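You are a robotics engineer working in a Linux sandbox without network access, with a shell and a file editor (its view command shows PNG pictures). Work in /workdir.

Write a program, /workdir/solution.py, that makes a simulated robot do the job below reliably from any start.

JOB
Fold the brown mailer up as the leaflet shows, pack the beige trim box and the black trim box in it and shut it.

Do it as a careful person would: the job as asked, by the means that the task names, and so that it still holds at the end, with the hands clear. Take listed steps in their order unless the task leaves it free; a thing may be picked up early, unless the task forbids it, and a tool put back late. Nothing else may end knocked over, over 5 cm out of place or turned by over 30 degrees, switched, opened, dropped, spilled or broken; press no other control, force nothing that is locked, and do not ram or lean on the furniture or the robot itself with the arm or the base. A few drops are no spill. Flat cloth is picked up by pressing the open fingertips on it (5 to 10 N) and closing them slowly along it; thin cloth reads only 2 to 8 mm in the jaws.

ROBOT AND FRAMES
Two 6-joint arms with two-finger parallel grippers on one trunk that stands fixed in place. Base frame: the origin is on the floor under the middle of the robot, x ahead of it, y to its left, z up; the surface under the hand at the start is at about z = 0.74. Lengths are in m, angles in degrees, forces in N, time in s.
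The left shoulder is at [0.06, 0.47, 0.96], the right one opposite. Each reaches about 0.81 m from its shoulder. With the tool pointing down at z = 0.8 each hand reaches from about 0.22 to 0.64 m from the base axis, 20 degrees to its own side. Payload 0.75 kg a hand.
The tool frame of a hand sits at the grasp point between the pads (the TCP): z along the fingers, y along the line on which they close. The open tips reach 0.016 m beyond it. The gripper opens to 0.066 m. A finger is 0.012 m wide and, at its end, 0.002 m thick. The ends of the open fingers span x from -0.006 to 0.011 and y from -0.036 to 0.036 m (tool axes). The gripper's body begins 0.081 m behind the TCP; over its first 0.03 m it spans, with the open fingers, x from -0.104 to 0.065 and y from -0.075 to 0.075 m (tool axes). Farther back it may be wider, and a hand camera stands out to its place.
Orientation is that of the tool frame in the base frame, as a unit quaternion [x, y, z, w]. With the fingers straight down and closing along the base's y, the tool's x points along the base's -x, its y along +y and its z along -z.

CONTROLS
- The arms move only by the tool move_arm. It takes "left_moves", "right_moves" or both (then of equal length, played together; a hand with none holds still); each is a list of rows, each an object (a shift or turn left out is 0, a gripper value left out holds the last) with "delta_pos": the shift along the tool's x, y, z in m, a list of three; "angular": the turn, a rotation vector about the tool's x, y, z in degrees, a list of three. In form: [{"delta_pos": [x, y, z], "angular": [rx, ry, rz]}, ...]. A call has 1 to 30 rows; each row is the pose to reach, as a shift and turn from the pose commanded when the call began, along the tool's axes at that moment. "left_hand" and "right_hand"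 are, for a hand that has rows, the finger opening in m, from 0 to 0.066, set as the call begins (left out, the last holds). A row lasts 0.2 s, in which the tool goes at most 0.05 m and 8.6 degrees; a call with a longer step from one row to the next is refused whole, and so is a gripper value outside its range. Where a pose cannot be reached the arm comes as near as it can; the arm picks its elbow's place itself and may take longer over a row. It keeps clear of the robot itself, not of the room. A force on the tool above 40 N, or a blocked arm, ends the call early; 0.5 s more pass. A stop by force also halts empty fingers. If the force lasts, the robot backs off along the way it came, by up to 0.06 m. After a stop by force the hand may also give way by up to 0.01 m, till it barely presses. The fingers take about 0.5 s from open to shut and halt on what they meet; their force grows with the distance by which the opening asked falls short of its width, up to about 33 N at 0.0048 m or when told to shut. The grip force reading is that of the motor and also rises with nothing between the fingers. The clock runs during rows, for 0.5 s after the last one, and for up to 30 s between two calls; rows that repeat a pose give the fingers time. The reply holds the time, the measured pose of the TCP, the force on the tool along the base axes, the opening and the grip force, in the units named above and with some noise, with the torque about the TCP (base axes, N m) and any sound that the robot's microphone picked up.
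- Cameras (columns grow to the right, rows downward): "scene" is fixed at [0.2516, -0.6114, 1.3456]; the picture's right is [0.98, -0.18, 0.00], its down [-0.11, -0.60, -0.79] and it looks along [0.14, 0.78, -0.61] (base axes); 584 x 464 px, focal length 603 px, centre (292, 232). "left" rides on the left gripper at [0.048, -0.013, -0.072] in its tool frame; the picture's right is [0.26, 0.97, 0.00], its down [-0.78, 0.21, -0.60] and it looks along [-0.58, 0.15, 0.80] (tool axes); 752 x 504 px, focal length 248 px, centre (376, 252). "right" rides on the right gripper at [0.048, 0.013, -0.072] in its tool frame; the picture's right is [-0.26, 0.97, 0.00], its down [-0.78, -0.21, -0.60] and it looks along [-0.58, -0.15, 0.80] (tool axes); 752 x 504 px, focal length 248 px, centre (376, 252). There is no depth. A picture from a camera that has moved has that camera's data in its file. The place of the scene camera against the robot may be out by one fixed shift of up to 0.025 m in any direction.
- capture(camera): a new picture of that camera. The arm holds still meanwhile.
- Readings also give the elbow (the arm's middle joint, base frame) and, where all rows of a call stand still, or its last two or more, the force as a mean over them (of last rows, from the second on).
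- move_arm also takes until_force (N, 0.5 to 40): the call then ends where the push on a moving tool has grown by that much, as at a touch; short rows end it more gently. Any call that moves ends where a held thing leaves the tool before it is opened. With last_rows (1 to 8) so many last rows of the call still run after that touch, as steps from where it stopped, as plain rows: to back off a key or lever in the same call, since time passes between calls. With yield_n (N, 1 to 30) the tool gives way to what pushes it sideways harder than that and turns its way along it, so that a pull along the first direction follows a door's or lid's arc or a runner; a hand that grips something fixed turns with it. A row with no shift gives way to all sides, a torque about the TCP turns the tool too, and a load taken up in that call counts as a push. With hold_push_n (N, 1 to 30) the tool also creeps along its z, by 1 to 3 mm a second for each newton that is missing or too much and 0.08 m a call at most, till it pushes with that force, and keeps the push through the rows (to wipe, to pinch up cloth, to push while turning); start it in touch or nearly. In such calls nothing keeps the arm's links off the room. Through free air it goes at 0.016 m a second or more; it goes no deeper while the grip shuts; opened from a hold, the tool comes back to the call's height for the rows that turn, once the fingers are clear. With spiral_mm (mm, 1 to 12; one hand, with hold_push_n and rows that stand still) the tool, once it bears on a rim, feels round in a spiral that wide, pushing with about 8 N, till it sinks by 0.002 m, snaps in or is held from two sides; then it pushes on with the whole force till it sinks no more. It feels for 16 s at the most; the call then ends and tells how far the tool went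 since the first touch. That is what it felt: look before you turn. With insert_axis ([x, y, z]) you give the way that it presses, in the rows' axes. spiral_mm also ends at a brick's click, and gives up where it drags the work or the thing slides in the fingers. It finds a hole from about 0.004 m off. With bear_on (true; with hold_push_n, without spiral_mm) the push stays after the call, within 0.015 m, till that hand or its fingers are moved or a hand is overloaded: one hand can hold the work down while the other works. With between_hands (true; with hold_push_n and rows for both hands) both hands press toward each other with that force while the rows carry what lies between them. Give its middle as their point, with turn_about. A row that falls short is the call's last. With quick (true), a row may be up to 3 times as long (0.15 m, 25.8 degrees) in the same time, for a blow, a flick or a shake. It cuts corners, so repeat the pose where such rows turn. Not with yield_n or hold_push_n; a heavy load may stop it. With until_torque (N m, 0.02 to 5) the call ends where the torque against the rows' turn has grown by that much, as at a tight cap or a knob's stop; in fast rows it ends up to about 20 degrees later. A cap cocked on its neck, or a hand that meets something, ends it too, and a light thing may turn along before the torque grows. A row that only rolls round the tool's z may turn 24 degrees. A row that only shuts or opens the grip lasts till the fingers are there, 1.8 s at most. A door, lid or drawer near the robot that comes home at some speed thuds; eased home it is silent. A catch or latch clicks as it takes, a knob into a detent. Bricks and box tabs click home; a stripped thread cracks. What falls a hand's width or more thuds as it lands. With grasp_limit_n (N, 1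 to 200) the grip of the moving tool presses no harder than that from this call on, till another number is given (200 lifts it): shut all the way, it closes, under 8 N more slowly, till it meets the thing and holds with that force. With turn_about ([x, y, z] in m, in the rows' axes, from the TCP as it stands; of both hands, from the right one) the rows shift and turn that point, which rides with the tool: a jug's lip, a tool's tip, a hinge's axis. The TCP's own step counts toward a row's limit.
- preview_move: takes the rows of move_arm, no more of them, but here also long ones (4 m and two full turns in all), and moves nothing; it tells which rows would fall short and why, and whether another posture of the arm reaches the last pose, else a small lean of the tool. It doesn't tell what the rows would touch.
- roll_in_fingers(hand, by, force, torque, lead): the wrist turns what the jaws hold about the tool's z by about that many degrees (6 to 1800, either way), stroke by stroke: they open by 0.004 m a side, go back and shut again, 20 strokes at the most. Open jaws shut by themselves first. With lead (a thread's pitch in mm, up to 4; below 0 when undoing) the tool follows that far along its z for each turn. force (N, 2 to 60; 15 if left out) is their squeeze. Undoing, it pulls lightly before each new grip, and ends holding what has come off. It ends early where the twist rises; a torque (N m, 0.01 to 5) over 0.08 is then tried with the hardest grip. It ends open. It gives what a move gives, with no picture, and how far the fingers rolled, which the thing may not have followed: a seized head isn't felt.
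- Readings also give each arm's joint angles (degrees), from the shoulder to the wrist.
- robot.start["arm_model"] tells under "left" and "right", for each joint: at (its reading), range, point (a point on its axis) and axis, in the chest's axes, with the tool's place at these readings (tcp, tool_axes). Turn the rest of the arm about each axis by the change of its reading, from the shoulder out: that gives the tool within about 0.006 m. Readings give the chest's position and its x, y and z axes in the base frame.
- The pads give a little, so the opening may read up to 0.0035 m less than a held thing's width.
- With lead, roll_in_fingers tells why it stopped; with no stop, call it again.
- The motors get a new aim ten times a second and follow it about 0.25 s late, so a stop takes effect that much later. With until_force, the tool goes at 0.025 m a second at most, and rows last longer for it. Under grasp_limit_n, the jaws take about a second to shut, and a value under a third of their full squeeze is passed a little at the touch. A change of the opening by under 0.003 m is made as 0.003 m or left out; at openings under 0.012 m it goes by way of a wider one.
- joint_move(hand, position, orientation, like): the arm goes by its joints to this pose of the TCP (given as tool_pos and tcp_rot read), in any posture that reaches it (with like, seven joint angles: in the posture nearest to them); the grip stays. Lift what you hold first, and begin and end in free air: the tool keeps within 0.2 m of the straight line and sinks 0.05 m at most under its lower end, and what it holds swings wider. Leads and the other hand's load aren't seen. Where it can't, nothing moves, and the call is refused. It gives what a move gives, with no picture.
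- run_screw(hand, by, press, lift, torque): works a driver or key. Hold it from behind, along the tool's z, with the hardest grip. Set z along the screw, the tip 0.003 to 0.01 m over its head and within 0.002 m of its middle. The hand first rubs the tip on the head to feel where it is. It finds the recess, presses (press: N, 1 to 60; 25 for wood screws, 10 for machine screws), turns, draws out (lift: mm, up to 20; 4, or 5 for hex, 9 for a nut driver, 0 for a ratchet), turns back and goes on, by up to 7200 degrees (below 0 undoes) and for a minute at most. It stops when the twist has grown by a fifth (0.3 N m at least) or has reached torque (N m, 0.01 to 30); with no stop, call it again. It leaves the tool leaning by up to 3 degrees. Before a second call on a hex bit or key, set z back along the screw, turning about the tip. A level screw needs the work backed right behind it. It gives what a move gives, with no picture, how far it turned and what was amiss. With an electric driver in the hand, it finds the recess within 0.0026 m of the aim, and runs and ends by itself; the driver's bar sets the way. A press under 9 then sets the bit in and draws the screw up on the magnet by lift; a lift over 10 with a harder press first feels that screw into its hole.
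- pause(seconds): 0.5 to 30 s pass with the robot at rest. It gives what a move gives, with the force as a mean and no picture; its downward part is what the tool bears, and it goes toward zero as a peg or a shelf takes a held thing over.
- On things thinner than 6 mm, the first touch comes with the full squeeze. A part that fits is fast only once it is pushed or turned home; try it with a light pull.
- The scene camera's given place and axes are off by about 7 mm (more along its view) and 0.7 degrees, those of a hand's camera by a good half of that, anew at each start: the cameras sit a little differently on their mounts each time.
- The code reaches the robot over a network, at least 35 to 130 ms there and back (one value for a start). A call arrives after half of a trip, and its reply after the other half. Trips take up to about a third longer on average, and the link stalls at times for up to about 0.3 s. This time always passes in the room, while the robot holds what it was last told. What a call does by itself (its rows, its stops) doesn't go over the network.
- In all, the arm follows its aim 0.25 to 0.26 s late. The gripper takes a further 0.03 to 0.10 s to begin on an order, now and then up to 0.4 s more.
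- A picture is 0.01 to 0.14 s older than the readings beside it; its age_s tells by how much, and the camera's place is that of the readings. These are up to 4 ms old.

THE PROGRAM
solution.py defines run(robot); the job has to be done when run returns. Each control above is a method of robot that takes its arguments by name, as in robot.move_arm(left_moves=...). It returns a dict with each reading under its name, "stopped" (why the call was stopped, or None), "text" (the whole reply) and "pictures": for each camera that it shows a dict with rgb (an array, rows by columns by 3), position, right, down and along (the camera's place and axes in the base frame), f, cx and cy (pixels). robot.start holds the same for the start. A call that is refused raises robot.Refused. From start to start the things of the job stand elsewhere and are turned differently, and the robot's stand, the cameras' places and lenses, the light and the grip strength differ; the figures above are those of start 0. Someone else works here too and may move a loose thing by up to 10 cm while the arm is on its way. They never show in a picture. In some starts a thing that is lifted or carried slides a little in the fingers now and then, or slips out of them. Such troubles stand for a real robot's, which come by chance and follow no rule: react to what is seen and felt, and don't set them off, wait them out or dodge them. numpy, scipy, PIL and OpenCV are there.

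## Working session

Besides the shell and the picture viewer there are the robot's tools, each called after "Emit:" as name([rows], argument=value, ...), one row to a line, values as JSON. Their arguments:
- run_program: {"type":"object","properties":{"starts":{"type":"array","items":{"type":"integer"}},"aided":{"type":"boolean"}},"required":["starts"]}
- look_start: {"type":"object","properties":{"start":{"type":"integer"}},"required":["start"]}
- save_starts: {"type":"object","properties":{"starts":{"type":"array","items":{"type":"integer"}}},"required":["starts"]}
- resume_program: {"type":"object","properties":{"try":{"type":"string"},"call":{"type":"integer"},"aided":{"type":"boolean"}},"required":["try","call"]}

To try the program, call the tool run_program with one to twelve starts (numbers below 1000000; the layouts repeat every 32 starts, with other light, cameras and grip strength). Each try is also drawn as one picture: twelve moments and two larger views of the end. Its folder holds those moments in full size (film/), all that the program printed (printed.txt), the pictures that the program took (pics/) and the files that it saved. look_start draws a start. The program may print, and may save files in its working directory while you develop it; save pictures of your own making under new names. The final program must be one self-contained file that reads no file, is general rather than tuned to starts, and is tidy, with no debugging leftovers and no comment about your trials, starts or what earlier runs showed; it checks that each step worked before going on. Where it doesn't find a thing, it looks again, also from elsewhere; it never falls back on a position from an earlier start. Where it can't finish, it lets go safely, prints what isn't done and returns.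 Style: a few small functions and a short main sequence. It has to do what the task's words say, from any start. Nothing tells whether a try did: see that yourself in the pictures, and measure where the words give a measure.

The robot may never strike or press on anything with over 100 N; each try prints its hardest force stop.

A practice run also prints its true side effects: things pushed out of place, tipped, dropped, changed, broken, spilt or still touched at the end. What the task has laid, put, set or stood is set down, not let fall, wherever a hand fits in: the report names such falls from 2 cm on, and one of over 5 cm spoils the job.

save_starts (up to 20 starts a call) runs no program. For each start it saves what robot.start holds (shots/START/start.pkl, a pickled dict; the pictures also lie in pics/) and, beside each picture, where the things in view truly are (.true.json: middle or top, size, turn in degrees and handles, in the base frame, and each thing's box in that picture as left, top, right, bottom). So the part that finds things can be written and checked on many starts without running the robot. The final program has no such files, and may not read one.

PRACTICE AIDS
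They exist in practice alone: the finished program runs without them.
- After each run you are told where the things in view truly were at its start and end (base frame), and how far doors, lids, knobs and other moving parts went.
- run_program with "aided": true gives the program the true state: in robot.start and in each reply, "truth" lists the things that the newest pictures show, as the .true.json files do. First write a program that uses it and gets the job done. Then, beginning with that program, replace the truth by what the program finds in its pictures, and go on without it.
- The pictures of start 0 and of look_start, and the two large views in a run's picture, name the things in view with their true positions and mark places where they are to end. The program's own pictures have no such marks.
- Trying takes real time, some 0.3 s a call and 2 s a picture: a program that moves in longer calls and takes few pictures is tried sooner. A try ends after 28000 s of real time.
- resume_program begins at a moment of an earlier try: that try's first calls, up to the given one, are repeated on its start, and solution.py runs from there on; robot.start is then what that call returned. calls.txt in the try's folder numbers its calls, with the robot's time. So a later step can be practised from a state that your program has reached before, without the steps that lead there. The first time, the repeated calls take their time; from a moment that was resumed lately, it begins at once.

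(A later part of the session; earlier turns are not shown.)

```bash
cd /workdir/src; cat c_arms.py d_job.py
```

```text
# ---------------------------------------------------------------- moving

STIFFNESS = np.array([80, 230, 235, 50, 70, 28.0])  # of the joints, in N m / rad
FRICTION = np.array([0.27, 0.1, 0.45, 0.17, 0.18, 0.33])  # by how much each joint trails its aim
LOAD_FRICTION = np.array([0, 0.085, 0, 0, 0, 0])  # and how that grows with each N m that it bears
DOWN = np.array([[0, -1, 0], [-1, 0, 0], [0, 0, -1.0]])
NO_PUSH = (0, 0, 0)
OPEN = 66

# A fingertip's place, the tool's axes, the push to exert, and how far along the tool's y that fingertip lies.
Goal = namedtuple("Goal", "point axes push y", defaults=(NO_PUSH, 0))


def tilted(lean=0, pitch=0, roll=0, swing=0):
    """Tool axes in the mailer's frame: the wrist leans to +u and pitches to -v; unrolled, the jaws shut along u."""
    return turn(z=swing) @ turn(x=pitch) @ turn(y=lean) @ DOWN @ turn(z=roll)


def fingertip(y=0):
    return np.array([2.5, y, 16])


def tool_at(goal):
    return frame(goal.point - goal.axes @ fingertip(goal.y), goal.axes)


def moved(where, goal):
    return Goal(place(where, goal.point), where[:3, :3] @ goal.axes, where[:3, :3] @ goal.push, goal.y)


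def shifted(goal, u=0, v=0, w=0, push=NO_PUSH):
    return Goal(np.add(goal.point, (u, v, w)), goal.axes, push, goal.y)


def weight_moments(hand, joints):
    """The moment of the arm's own weight about each joint, in N m."""
    tool, points, axes = chain(hand, joints)
    masses = ((0.9, points[2], 2), (0.5, points[3], 3), (0.7, place(tool, (-15, 0, -105)), 6))
    return sum(0.00981 * kg * np.cross(at - points, axes)[:, 2] * (np.arange(6) < count) for kg, at, count in masses)


class Arm:
    """One arm: what is known of its errors, and where it was last sent."""

    def __init__(self, hand, start):
        self.hand, self.reading = hand, start
        self.zero = np.zeros(6)  # true joint angles less those read
        self.mount = np.linalg.inv(self.read_tool()) @ camera_of(start["pictures"][hand])
        self.servo = np.tile([0, -0.4, 1], (6, 1))  # for each joint: offset, share of the weight, scale of the friction
        self.doubt = np.tile(np.diag([0.25, 0.15, 0.25]) ** 2, (6, 1, 1))
        self.heading = np.zeros(6)
        self.restart()

    def restart(self):
        self.sent, self.joints = self.read_tool(), self.read_joints()
        self.give, self.push = np.zeros(6), np.zeros(3)

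    def read_tool(self):
        axes = Rotation.from_quat(self.reading[f"{self.hand}_tcp_rot"]).as_matrix()
        return frame(np.array(self.reading[f"{self.hand}_tool_pos"]) * 1000, axes)

    def read_joints(self):
        return np.delete(self.reading[f"{self.hand}_joint angles"], 2)

    def opening(self):
        return self.reading[f"{self.hand}_opening"] * 1000

    def tool(self):
        return chain(self.hand, self.read_joints() + self.zero)[0]

    def aim(self):
        return chain(self.hand, self.joints + self.zero)[0]

    def solve(self, tool):
        joints = joints_for(self.hand, tool)
        if joints is None:
            raise Missed(f"the {self.hand} hand cannot reach")
        return joints - self.zero

    def between(self, goal, share):
        """The goal that lies this share of the way from the present aim to another."""
        aim = self.aim()
        axes = aim[:3, :3] @ turn(*turn_of(aim[:3, :3].T @ goal.axes) * share)
        point = place(aim, fingertip(goal.y))
        return Goal(point + (goal.point - point) * share, axes, self.push + (goal.push - self.push) * share, goal.y)

    def rows_needed(self, goal, step):
        aim = self.aim()
        distance = np.linalg.norm(goal.point - place(aim, fingertip(goal.y)))
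        angle = np.linalg.norm(turn_of(aim[:3, :3].T @ goal.axes))
        return max(distance / step, angle / 6, np.linalg.norm(goal.push - self.push) / 3.5)

    def lag_terms(self):
        load = weight_moments(self.hand, self.joints)
        friction = self.heading * (FRICTION + LOAD_FRICTION * abs(load))
        return np.column_stack([np.ones(6), np.degrees(load / STIFFNESS), friction])

    def learn(self):
        """Learns from where the joints came to rest in free air (a Kalman filter for each)."""
        terms = self.lag_terms()
        self.doubt[:, 0, 0] += 0.1 ** 2
        spread = np.einsum("jab,jb->ja", self.doubt, terms)
        gain = spread / (np.sum(spread * terms, axis=1, keepdims=True) + 0.15 ** 2)
        self.servo = self.servo + gain * np.clip(self.joints - self.read_joints(), -1.2, 1.2)[:, None]
        self.doubt = self.doubt - gain[:, :, None] * spread[:, None]
        self.joints = self.read_joints()

    def command(self, goal):
        """Advances the aim to a goal, and gives the pose to send for it, allowing for softness and friction."""
        joints = self.solve(tool_at(goal))
        _, points, axes = chain(self.hand, joints + self.zero)
        give = np.degrees(np.cross(axes, goal.point - points) @ goal.push / 1000 / STIFFNESS)
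        self.heading = np.clip(self.heading + (joints + give - self.joints - self.give) / 0.12, -1, 1)
        self.joints, self.give, self.push = joints, give, goal.push
        return chain(self.hand, joints + give + np.sum(self.servo * self.lag_terms(), axis=1))[0]


class Robot:
    """Both arms. Goals are given in the frame `where`, which is the mailer's once that is found."""

    def __init__(self, robot):
        self.robot, self.where, self.clicks, self.carrying = robot, on_table(0, 0, -90), 0, False
        self.arms = {hand: Arm(hand, robot.start) for hand in HANDS}

    def call(self, control, **arguments):
        reply = getattr(self.robot, control)(**arguments)
        self.clicks += reply["text"].count("click")
        for arm in self.arms.values():
            arm.reading = reply
        return reply

    def anchor(self, hand):
        """Makes the commanded pose, from which all rows are counted, the measured one."""
        arm = self.arms[hand]
        arm.sent = arm.read_tool()
        with suppress(self.robot.Refused):
            self.call("joint_move", hand=hand, position=list(arm.sent[:3, 3] / 1000),
                      orientation=list(Rotation.from_matrix(arm.sent[:3, :3]).as_quat()),
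                      like=list(arm.reading[f"{hand}_joint angles"]))

    def pause(self, seconds=1):
        self.call("pause", seconds=seconds)

    def picture(self, hand):
        arm = self.arms[hand]
        return View(self.robot.capture(camera=hand)["pictures"][hand], arm.tool() @ arm.mount)

    def tip(self, hand, y=0):
        """Where a fingertip truly is."""
        return place(np.linalg.inv(self.where) @ self.arms[hand].tool(), fingertip(y))

    def aim(self, hand, y=0):
        """The goal that a hand was last sent to, without its push."""
        aim = np.linalg.inv(self.where) @ self.arms[hand].aim()
        return Goal(place(aim, fingertip(y)), aim[:3, :3], NO_PUSH, y)

    def within_reach(self, hand, goal):
        """The goal, with the wrist leant towards the shoulder as far as is needed to reach it."""
        home = place(np.linalg.inv(self.where), shoulder(hand))
        axis = unit(np.cross((0, 0, 1), home - goal.point))
        for angle in range(0, 46, 2):
            leant = goal._replace(axes=turn(*axis * angle) @ goal.axes)
            if np.linalg.norm(place(tool_at(leant), (0, 0, -HAND)) - home) < 580:
                break
        return leant

    def send(self, poses, opening=None, grip=200):
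        """Sends rows of poses. Card that gives way between the fingers halts them; then the rest is sent again."""
        arguments = {} if opening is None else {"grasp_limit_n": grip}
        for hand, part in poses.items():
            steps = np.linalg.inv(self.arms[hand].sent) @ part
            arguments[f"{hand}_moves"] = [{"delta_pos": list(step[:3, 3] / 1000), "angular": list(turn_of(step[:3, :3]))}
                                          for step in steps]
            if opening is not None:
                arguments[f"{hand}_hand"] = min(opening, OPEN) / 1000
            self.arms[hand].sent = part[-1]
        stopped = self.call("move_arm", **arguments)["stopped"]
        if not stopped:
            return
        done = int((re.findall(r"row (\d+)", stopped) or [1])[0]) - 1
        aims = {hand: poses[hand][done] if hand in poses else arm.sent for hand, arm in self.arms.items()}
        for hand in HANDS:
            self.anchor(hand)
        if "left the tool" not in stopped or self.carrying:
            for arm in self.arms.values():
                arm.restart()
            raise Missed(stopped)
        self.send({hand: [part_way(self.arms[hand].sent, aim, 0.5), aim] for hand, aim in aims.items()})
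        self.send({hand: part[done:] for hand, part in poses.items()}, opening, grip)

    def play(self, paths, step=30, **jaws):
        """Leads one or both hands in straight lines through their goals."""
        poses = {hand: [] for hand in paths}
        for goals in zip(*paths.values()):
            legs = [(self.arms[hand], moved(self.where, goal)) for hand, goal in zip(paths, goals)]
            count = int(max(arm.rows_needed(goal, step) for arm, goal in legs) + 0.999) or 1
            for arm, goal in legs:
                poses[arm.hand] += [arm.command(g) for g in [arm.between(goal, (i + 1) / count) for i in range(count)]]
        for first in range(0, max(map(len, poses.values())), 30):
            self.send({hand: poses[hand][first:first + 30] for hand in paths}, **jaws)

    def move(self, hand, *goals, **options):
        self.play({hand: goals}, **options)

    def jaws(self, hand, opening, grip=200):
        self.send({hand: [self.arms[hand].sent]}, opening, grip)

    def reach(self, hand, goal, **options):
        """Goes straight to a goal in free air, and corrects until the fingertip is there."""
        arm = self.arms[hand]
        learnt = arm.servo.copy()
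        for allowed in (1.8, 1.8, 2.5, 5):
            self.move(hand, goal, goal, **options)
            arm.learn()
            if np.linalg.norm(self.tip(hand, goal.y) - goal.point) < allowed:
                return
        arm.servo = learnt
        raise Missed(f"the {hand} hand is held up")

    def travel(self, hand, *goals, **options):
        """Goes through free air, turning each joint evenly from goal to goal."""
        arm, way, back = self.arms[hand], [], np.linalg.inv(self.where)
        joints = arm.joints
        for goal in goals:
            target = arm.solve(tool_at(moved(self.where, goal)))
            for share in np.linspace(0, 1, int(abs(target - joints).max() / 4) + 2)[1:]:
                tool = back @ chain(hand, joints + (target - joints) * share + arm.zero)[0]
                way.append(Goal(place(tool, fingertip()), tool[:3, :3]))
            joints = target
        self.move(hand, *way, way[-1], step=35, **options)
        arm.learn()

    def press(self, hand, goal, force, above=60):
        """Comes down on a place with the shut fingers and stays pressing on it."""
        goal = self.within_reach(hand, goal)
        self.travel(hand, shifted(goal, w=above), opening=0)
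        self.reach(hand, shifted(goal, w=10))
        self.move(hand, shifted(goal, w=-1), step=3)
        self.move(hand, shifted(goal, push=(0, 0, -force)))

    def relax(self, hand):
        """Takes most of the push off, staying where the fingertip is."""
        self.move(hand, self.aim(hand)._replace(point=self.tip(hand), push=(0, 0, -3)))

    def pinch(self, hand, grip=20):
        """Shuts the jaws on one layer of card."""
        self.jaws(hand, 0, grip)
        if not 0.7 < self.arms[hand].opening() < 5:
            raise Missed("the card is not in the jaws")

    def lift(self, hand, height=100):
        """Takes the push off and rises straight to a height."""
        here = self.aim(hand)._replace(point=self.tip(hand))
        self.move(hand, shifted(here, w=2), shifted(here, w=max(height - here.point[2], 5)))


# ---------------------------------------------------------------- keeping track

FLAT = dict.fromkeys(CREASES, 0.0)
CAMERA_SLACK = [1.5] * 3 + [0.3] * 3
# From where each hand looks at the flat blank to learn its errors: lean, pitch, roll, distance and the v aimed at.
SURVEY = ((0, 0, 0, 190, 40), (0, 25, 0, 170, 20), (25, -12, 30, 170, 60), (50, 15, 0, 180, 0), (50, 15, -90, 180, 30),
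          (20, 0, -90, 170, 40), (10, 15, -135, 170, 20), (35, 10, 45, 160, -20), (40, 5, -45, 140, 30),
          (0, 0, -45, 130, 30), (15, 22, -90, 140, 20))
Sighting = namedtuple("Sighting", "hand joints camera whitener")


class Job(Robot):
    """The robot together with what it knows of the mailer and the table."""

    def __init__(self, robot):
        super().__init__(robot)
        self.mailer = dict(FLAT, x=340.0, y=100.0, yaw=-90.0)
        self.edge = None

    def believe(self, state):
        self.mailer = state
        self.where = on_table(state["x"], state["y"], state["yaw"])

    def work_y(self):
        """Where across the table both hands reach the blank and keep off the rack beyond its right edge."""
        return np.clip(self.edge + 380, 60, 150)

    def square(self, goal):
        """A goal given as if the mailer lay square before the robot."""
        square = on_table(np.clip(self.mailer["x"], 330, 375), self.mailer["y"], -90)
        return moved(np.linalg.inv(self.where) @ square, goal)

    def park(self, hand, *by_way_of):
        """Takes a hand to where it is out of the way and sees the whole mailer."""
        s = SIDE[hand]
        self.travel(hand, *by_way_of, self.square(Goal((s * 210, -70, 230), tilted(s * 15, 30, 0, s * 40))))

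    def views(self, hands=HANDS):
        for hand in hands:
            self.jaws(hand, OPEN)
        return [self.picture(hand) for hand in hands]

    def look(self, hands=HANDS, **spread):
        """Finds the mailer anew from parked hands."""
        spread = dict(x=15, y=15, yaw=5, **dict.fromkeys(CREASES, 3))
        views = self.views(hands)
        guess = dict(self.mailer, **self.robot.true)
        match = Match(views, guess, spread, CAMERA_SLACK).refine()
        self.believe(dict(guess, **{k: match.state()[k] for k in ("x", "y", "yaw")}))
        self.robot.looked(match)

    def on(self, panel, u, v, w=0, **angles):
        """Where a point of the flat blank lies now, or with some creases at other angles."""
        return place(folded({**self.mailer, **angles})[panel], (u, v, w))


def come_forward(job):
    """Brings both hands from wherever they start to before the robot."""
    for hand in HANDS:
        job.anchor(hand)
        here = job.aim(hand)
        if here.point[0] > 250 and hand == "right":
            job.move(hand, *[Goal((u, 215, 260), here.axes) for u in (here.point[0], 200)])
    for hand in HANDS:
        job.park(hand)


def find_blank(job):
    views = job.views()
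    match = Match(views, job.mailer, dict(x=60, y=100, yaw=25), [1.5] * 6).search()
    job.believe(match.state())


def sight_blank(job, hand):
    """Where a hand's camera is against the flat blank, if the blank shows well."""
    job.pause(0.5)
    match = Match([job.picture(hand)], job.mailer, {}, [20] * 3 + [4] * 3)
    for start in (match.scan, match.search):
        start().refine((30, 20, 12, 12, 7, 7, 4, 4, 3, 3, 2, 2))
        if match.share > 0.8 and match.count > 70:
            doubt = np.linalg.inv(match.weight)[-6:, -6:] + np.diag([0.3] * 3 + [0.06] * 3) ** 2
            return [Sighting(hand, job.arms[hand].read_joints(), np.linalg.inv(job.where) @ match.camera(0, match.best),
                             np.linalg.inv(np.linalg.cholesky(doubt)))]
    return []


def fit_errors(job, sightings):
    """Fits the blank's place and each arm's joint and camera errors; True if they explain the sightings."""
    usual = np.tile([3] * 6 + [4] * 3 + [0.3] * 3, 2)

    def misfit(values):
        errors, back = dict(zip(HANDS, values[3:].reshape(2, 12))), np.linalg.inv(on_table(*values[:3]))
        parts = []
        for hand, joints, camera, whitener in sightings:
            tool = chain(hand, joints + errors[hand][:6])[0]
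            gap = np.linalg.inv(camera) @ back @ tool @ job.arms[hand].mount @ nudge(errors[hand][6:])
            parts.append(whitener @ np.concatenate([gap[:3, 3], turn_of(gap[:3, :3])]))
        return np.concatenate(parts + [values[3:] / usual])

    start = np.concatenate([[job.mailer[name] for name in STATE[:3]], np.zeros(24)])
    fit = least_squares(misfit, start, loss="soft_l1", f_scale=2)
    job.robot.fitted(fit, sightings)
    if np.percentile(abs(fit.fun), 90) > 4:
        return False
    for arm, errors in zip(job.arms.values(), fit.x[3:].reshape(2, 12)):
        arm.zero, arm.mount = errors[:6], arm.mount @ nudge(errors[6:])
    job.believe(dict(job.mailer, **dict(zip(STATE, fit.x[:3]))))
    return True


def calibrate(job):
    """Learns where the fingertips and cameras truly are, from pictures of the flat blank."""
    for _ in range(3):
        find_blank(job)
        for hand in HANDS:
            job.park(hand)
        sightings = []
        for hand, s in SIDE.items():
            for lean, pitch, roll, distance, v in SURVEY:
                axes = tilted(s * lean, pitch, s * roll)
                job.travel(hand, job.within_reach(hand, job.square(Goal((0, v, 0) - distance * axes[:, 2], axes))))
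                sightings += sight_blank(job, hand)
            job.park(hand)
            sightings += sight_blank(job, hand)
        if all(sum(one.hand == hand for one in sightings) >= 7 for hand in HANDS) and fit_errors(job, sightings):
            return
    raise Stuck("the flat mailer was not found")
```

```bash
cd /workdir/src; cat e_steps.py
```

```text
# ---------------------------------------------------------------- laying the blank square

def drag(job, target):
    """Slides the flat blank towards a place (x, y, yaw) under a fingertip of each hand."""
    start, paths = np.array([job.mailer[name] for name in STATE[:3]]), {}
    for hand, s in SIDE.items():
        spot = min(((s * 150, 25, CARD), (s * 110, 85, CARD), (s * 105, 180, CARD)),
                   key=lambda spot: abs(place(job.where, spot)[0] - 350))
        axes = job.square(Goal(spot, tilted(s * 15))).axes
        job.press(hand, Goal(spot, axes), 5)
        points = [place(np.linalg.inv(job.where) @ on_table(*start + (target - start) * share), spot)
                  for share in np.linspace(0, 1.1, 5)]
        paths[hand] = [job.within_reach(hand, Goal(b, axes, unit(b - a) * 2.5 + (0, 0, -5)))
                       for a, b in zip(points, points[1:])]
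    job.play(paths, step=20)
    job.mailer.update(zip(STATE, target))
    for hand in HANDS:
        job.lift(hand, 60)
        job.park(hand)


# ---------------------------------------------------------------- front and back walls

def prick_up(job, hand, edge, v, press, grip, angle):
    """Catches a flat panel's edge with one fingertip and tips it up about the other, so that a finger fits under."""
    s = SIDE[hand]
    level = Goal((s * (edge - 45), v, 0), tilted(s * 2.3), NO_PUSH, s * 17)
    job.travel(hand, shifted(level, w=60), opening=OPEN)
    job.reach(hand, shifted(level, w=10))
    job.move(hand, level, step=3)
    job.move(hand, shifted(level, w=2, push=(0, 0, -press)))
    job.jaws(hand, 0, grip)
    opening = job.arms[hand].opening()
    pivot = job.aim(hand, s * opening / 2)
    tipped = pivot._replace(axes=tilted(s * (2.3 - angle)), push=(0, 0, -press))
    job.move(hand, tipped)
    job.pause()
    job.move(hand, shifted(tipped, w=2), opening=opening + 4)
    job.move(hand, shifted(pivot, w=45))


def slip_under(job, e, swing, holder):
    """Holds the base down and slips a left finger under the ear and on under the back (e = 1) or front wall."""
    axes = tilted(-60, 0, 0, swing)
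    job.travel("left", Goal((-170, e * 92, 45), axes, NO_PUSH, 33), opening=OPEN)
    job.press("right", holder, 25)
    job.reach("left", Goal((-142, e * 92, 10), axes, NO_PUSH, 33))
    job.move("left", Goal((-110, e * 95, 5), axes, NO_PUSH, 33), step=8)
    job.move("left", *[Goal((u, e * 96, w), axes, (push, 0, 0), 33)
                       for u, w, push in ((-95, 3, 0), (-87, 3, 2), (-80, 4, 4), (-74, 7, 4))], step=3)


def outside_wall(e, angle, u, r, gap=0):
    """A point r up the back (e = 1) or front wall, gap off its outer face, and the way that folds the wall."""
    inwards = np.array([0, -e * sin(angle), cos(angle)])
    return np.array([u, e * (54.1 + r * cos(angle)), 1.3 + r * sin(angle)]) - inwards * (1.3 + gap), inwards


def lift_back(job):
    def at(angle, u=-75, r=40, force=0):
        point, inwards = outside_wall(1, angle, u, r)
        push = inwards * force + (2 * (force and angle < 50), 0, 0)
        return Goal(point, tilted(-60, 0, angle, -12 * sin(angle) ** 3), push, 33)

    slip_under(job, 1, 0, Goal((10, -10, CARD), tilted(27, 0, -63, -30)))
    job.move("left", *[at(angle, force=3) for angle in (20, 30, 45, 60, 75, 90, 98)], step=4)
    job.pause()
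    job.move("left", *[at(angle, -78, 38) for angle in (80, 60, 48)], at(45, -165, 42))
    job.lift("right")
    job.park("right")
    job.park("left", Goal((-200, 40, 120), tilted(-45)))


def fold_front(job):
    def at(angle, u, lean, swing=0, force=0):
        point, inwards = outside_wall(-1, angle, u, 44, 6 * sin(angle))
        return Goal(point, tilted(-lean, 0, 0, swing), inwards * force + (2 * (force and angle < 50), 0, 0), 33)

    slip_under(job, -1, -8, Goal((45, 20, CARD), tilted(27)))
    sweep = ((20, -74, 60, -8), (30, -73, 60, -6), (45, -72, 58, -2), (60, -72, 55), (75, -72, 52), (88, -72, 50))
    job.move("left", *[at(*key, force=3) for key in sweep], step=4)
    job.move("left", at(60, -72, 50), at(30, -68, 50), at(30, -20, 50))
    job.move("left", *[at(angle, -20, 50, force=4) for angle in (60, 90, 105, 120, 135, 148, 156)], step=6)
    job.pause(8)
    job.move("left", *[at(angle, -20, 50) for angle in (130, 110, 90, 65)], step=10)
    job.move("left", Goal((-60, -88, 90), tilted(-45), NO_PUSH, 33))
    job.lift("right")
    job.park("right")
    job.park("left")


def fold_back(job):
    """Pushes the lid over from behind, then slides down it and folds the back wall well past upright."""
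    def at(angle, u, r, gap, lean, pitch=0, force=0):
        point, inwards = outside_wall(1, angle, u, r, gap)
        return Goal(point, tilted(-lean, pitch), inwards * force)

    job.press("right", Goal((146, 0, CARD), tilted(30, 0, 90)), 22)
    rest = job.mailer["back"]
    job.travel("left", Goal((-190, 0, 130), tilted(-50)), at(rest, -165, 190, 45, 70), opening=0)
    over = [at(65, -45, 190, 15, 68), at(90, -45, 190, 9, 60), at(115, -35, 180, 4, 48), at(130, -25, 150, 2, 38)]
    down = [at(132, -20, 100, 1, 32, -8, 1), at(135, -20, 50, 1, 28, -15, 3), at(146, -20, 45, 1, 28, -10, 5),
            at(156, -20, 45, 1, 28, -5, 8)]
    job.move("left", at(rest, -45, 190, 45, 70), *over, step=15)
    job.move("left", *down, step=8)
    job.pause(8)
    job.move("left", at(135, -20, 50, 1, 28, -15), at(128, -20, 100, 1, 32, -8), *over[:0:-1],
             at(72, -45, 190, 20, 65), at(72, -170, 190, 20, 65), step=20)
    job.park("left", Goal((-200, 0, 170), tilted(-50)))
    job.lift("right")
    job.park("right")


# ---------------------------------------------------------------- ears

def hold_front(job, hand, force=18):
    """Pinches the front wall, keeping it upright and the mailer down on the table."""
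    s = SIDE[hand]
    grip = Goal((s * 32, job.on("front", 0, -100, CARD / 2)[1], 44), tilted(s * 35, 0, s * 90))
    job.travel(hand, shifted(grip, s * 120, -10, 130), shifted(grip, s * 35, 0, 60), opening=44)
    job.reach(hand, shifted(grip, s * 18, 0, 32))
    job.move(hand, grip, step=10)
    job.pinch(hand)
    job.move(hand, shifted(grip, w=-1, push=(0, 0, -force)))


def let_go(job, hand):
    s = SIDE[hand]
    job.relax(hand)
    job.jaws(hand, 30)
    job.move(hand, shifted(job.aim(hand), s * 35, 0, 60))
    job.park(hand, shifted(job.aim(hand), s * 85, -10, 70))


# At each angle of an ear: the fingertip's height up the wall, and the hand's lean, roll and swing.
EAR_SWEEPS = {"back": ((0, 16, 48, -55, 10), (30, 16, 48, -55, 5), (60, 16, 48, -50, -10), (80, 16, 48, -35, -12),
                       (110, 20, 48, -10, -10), (140, 22, 50, 0, -12), (165, 22, 54, 0, -22)),
              "front": ((0, 28, 36, 90, 0), (90, 26, 42, 90, -8), (130, 32, 36, 90, -6), (165, 40, 30, 90, 0))}


def fold_ear(job, hand, wall):
    """Sweeps an ear well past square, with the hand turned so that it clears the lid's wing."""
    s, e, ear = SIDE[hand], 1 if wall == "back" else -1, f"{hand} {wall} ear"
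    angles, *columns = zip(*EAR_SWEEPS[wall])

    def at(angle, gap, r=37, rise=0, force=0):
        height, lean, roll, swing = (np.interp(angle, angles, column) for column in columns)
        panel = folded({**job.mailer, ear: angle})[ear]
        point = place(panel, (s * (85 + r), e * (54.1 + height + rise), -gap))
        return Goal(point, tilted(s * lean, 0, s * roll, s * swing), panel[:3, 2] * force)

    start = min(job.mailer[ear], 60) - 10
    job.travel(hand, Goal((s * 190, e * 50, 100), at(0, 0).axes), at(start, 16, 60, 40), opening=0)
    job.reach(hand, at(start, 16, 42, 5))
    job.move(hand, *[at(angle, 5, force=2) for angle in np.linspace(start + 10, 168, 12)], step=8)
    job.pause(4)
    job.move(hand, *[at(angle, 7) for angle in (145, 125, 105, 85)], shifted(at(80, 45), w=35), step=15)


def stand_back(job):
    """Pushes the back wall upright again, by the root of the left wing."""
    def at(angle, u=-98, gap=0, force=0):
        point, inwards = outside_wall(1, angle, u, 98, gap + 6)
        return Goal(point, tilted(-62, 0, 30, -25), inwards * force)

    job.travel("left", Goal((-200, 20, 130), tilted(-50)), at(62, -170, 8), opening=0)
    job.move("left", at(62, gap=8), at(75, force=0.5), at(92, force=1), step=10)
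    job.pause()
    job.move("left", at(75), at(75, -170, 10), step=15)
    job.travel("left", Goal((-200, 20, 130), tilted(-50)))


# ---------------------------------------------------------------- side walls

def raise_side(job, hand):
    """Slips the shut fingers under a side flap and stands it up."""
    s = SIDE[hand]

    def at(angle, r, lean, along=0, up=0):
        point = (s * (88 + r * cos(angle) + 2 * sin(angle)), -5, r * sin(angle))
        return Goal(point, tilted(s * lean), (-s * (along * cos(angle) + up * sin(angle)), 0, up * cos(angle)))

    job.travel(hand, Goal((s * 234, -5, 60), tilted(s * 32)), opening=0)
    job.reach(hand, Goal((s * 232, -5, 5), tilted(s * 32)))
    job.move(hand, Goal((s * 215, -5, 4), tilted(s * 32), (-s, 0, 0)), step=6)
    job.move(hand, at(12, 122, 32, 1.5), at(25, 117, 36, 1.5), at(40, 104, 44), at(55, 80, 52), at(70, 60, 55, up=2),
             at(80, 56, 58, up=2), step=8)


# The fingertip's u and w, the hand's lean and pitch, the opening, and the pushes downwards and inwards.
BREAK_TOP = ((98, 70, 62, 0, 22, 0, 0), (90, 70.5, 63, 0, 22, 0, 1), (87, 70.5, 64, 0, 22, 0, 3),
             (83, 70.5, 65, 0, 22, 0, 5), (79, 70, 66, 0, 25, 1, 5), (77, 67, 68, 0, 30, 4, 4), (77, 66, 68, 0, 30, 8, 3))
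ROLL_OVER = ((89, 41, 57, 2, 26, 5, 3), (89, 41, 43, 5, 22, 3, 2), (89, 38, 28, 12, 24, 2, 1), (89, 32, 14, 20, 28, 1, 0),
             (89, 20, 0, 25, 36, 0, 0))


def roll_side(job, hand):
    """Bends the inner wall over the ears with the upper finger, while the lower one braces the outer wall."""
    s = SIDE[hand]
    for keys, finger in ((BREAK_TOP, s), (ROLL_OVER, -s)):
        for u, w, lean, pitch, opening, down, inwards in keys:
            goal = Goal((s * u, -5, w), tilted(s * lean, pitch), (-s * inwards, 0, -down), finger * opening / 2)
            job.move(hand, goal, step=6, opening=opening)


def lock_side(job, hand):
    """Pinches the double wall shut while pulling up, so that its tabs glide over the base, then wipes them home."""
    s, wanted = SIDE[hand], job.clicks + 2

    def at(opening, w, down=0):
        return Goal((s * 89.5, -3, w), tilted(0, 25), (0, 0, -down), -s * opening / 2)

    for pull, grip in ((3, 8), (5, 12), (5, 6), (7, 10)):
        job.move(hand, at(26, 21), opening=26)
        job.move(hand, at(12, 21, -pull), opening=0)
        job.pause(0.5)
        job.move(hand, at(9, 22), opening=0, grip=grip)
        job.pause(0.5)
        job.move(hand, at(9, 20, grip), at(9, 16, 2 * grip), step=2)
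        job.relax(hand)
        if job.clicks < wanted:
            job.jaws(hand, 0)
        if job.clicks >= wanted:
            break
    job.jaws(hand, 22)
    job.move(hand, Goal((s * 85, -6, 50), tilted(0, 25)), Goal((s * 85, -25, 105), tilted(0, 25)))
    job.park(hand)
    return job.clicks >= wanted


def slide(job, target):
    """Slides the folded mailer to a place (x, y, yaw) by its front wall."""
    hand = "left" if job.mailer["y"] + target[1] > 120 else "right"
    hold_front(job, hand, 0)
    grip = job.aim(hand)
    job.believe(dict(job.mailer, **dict(zip(STATE, target))))
    job.move(hand, grip, grip, step=12)
    let_go(job, hand)
```

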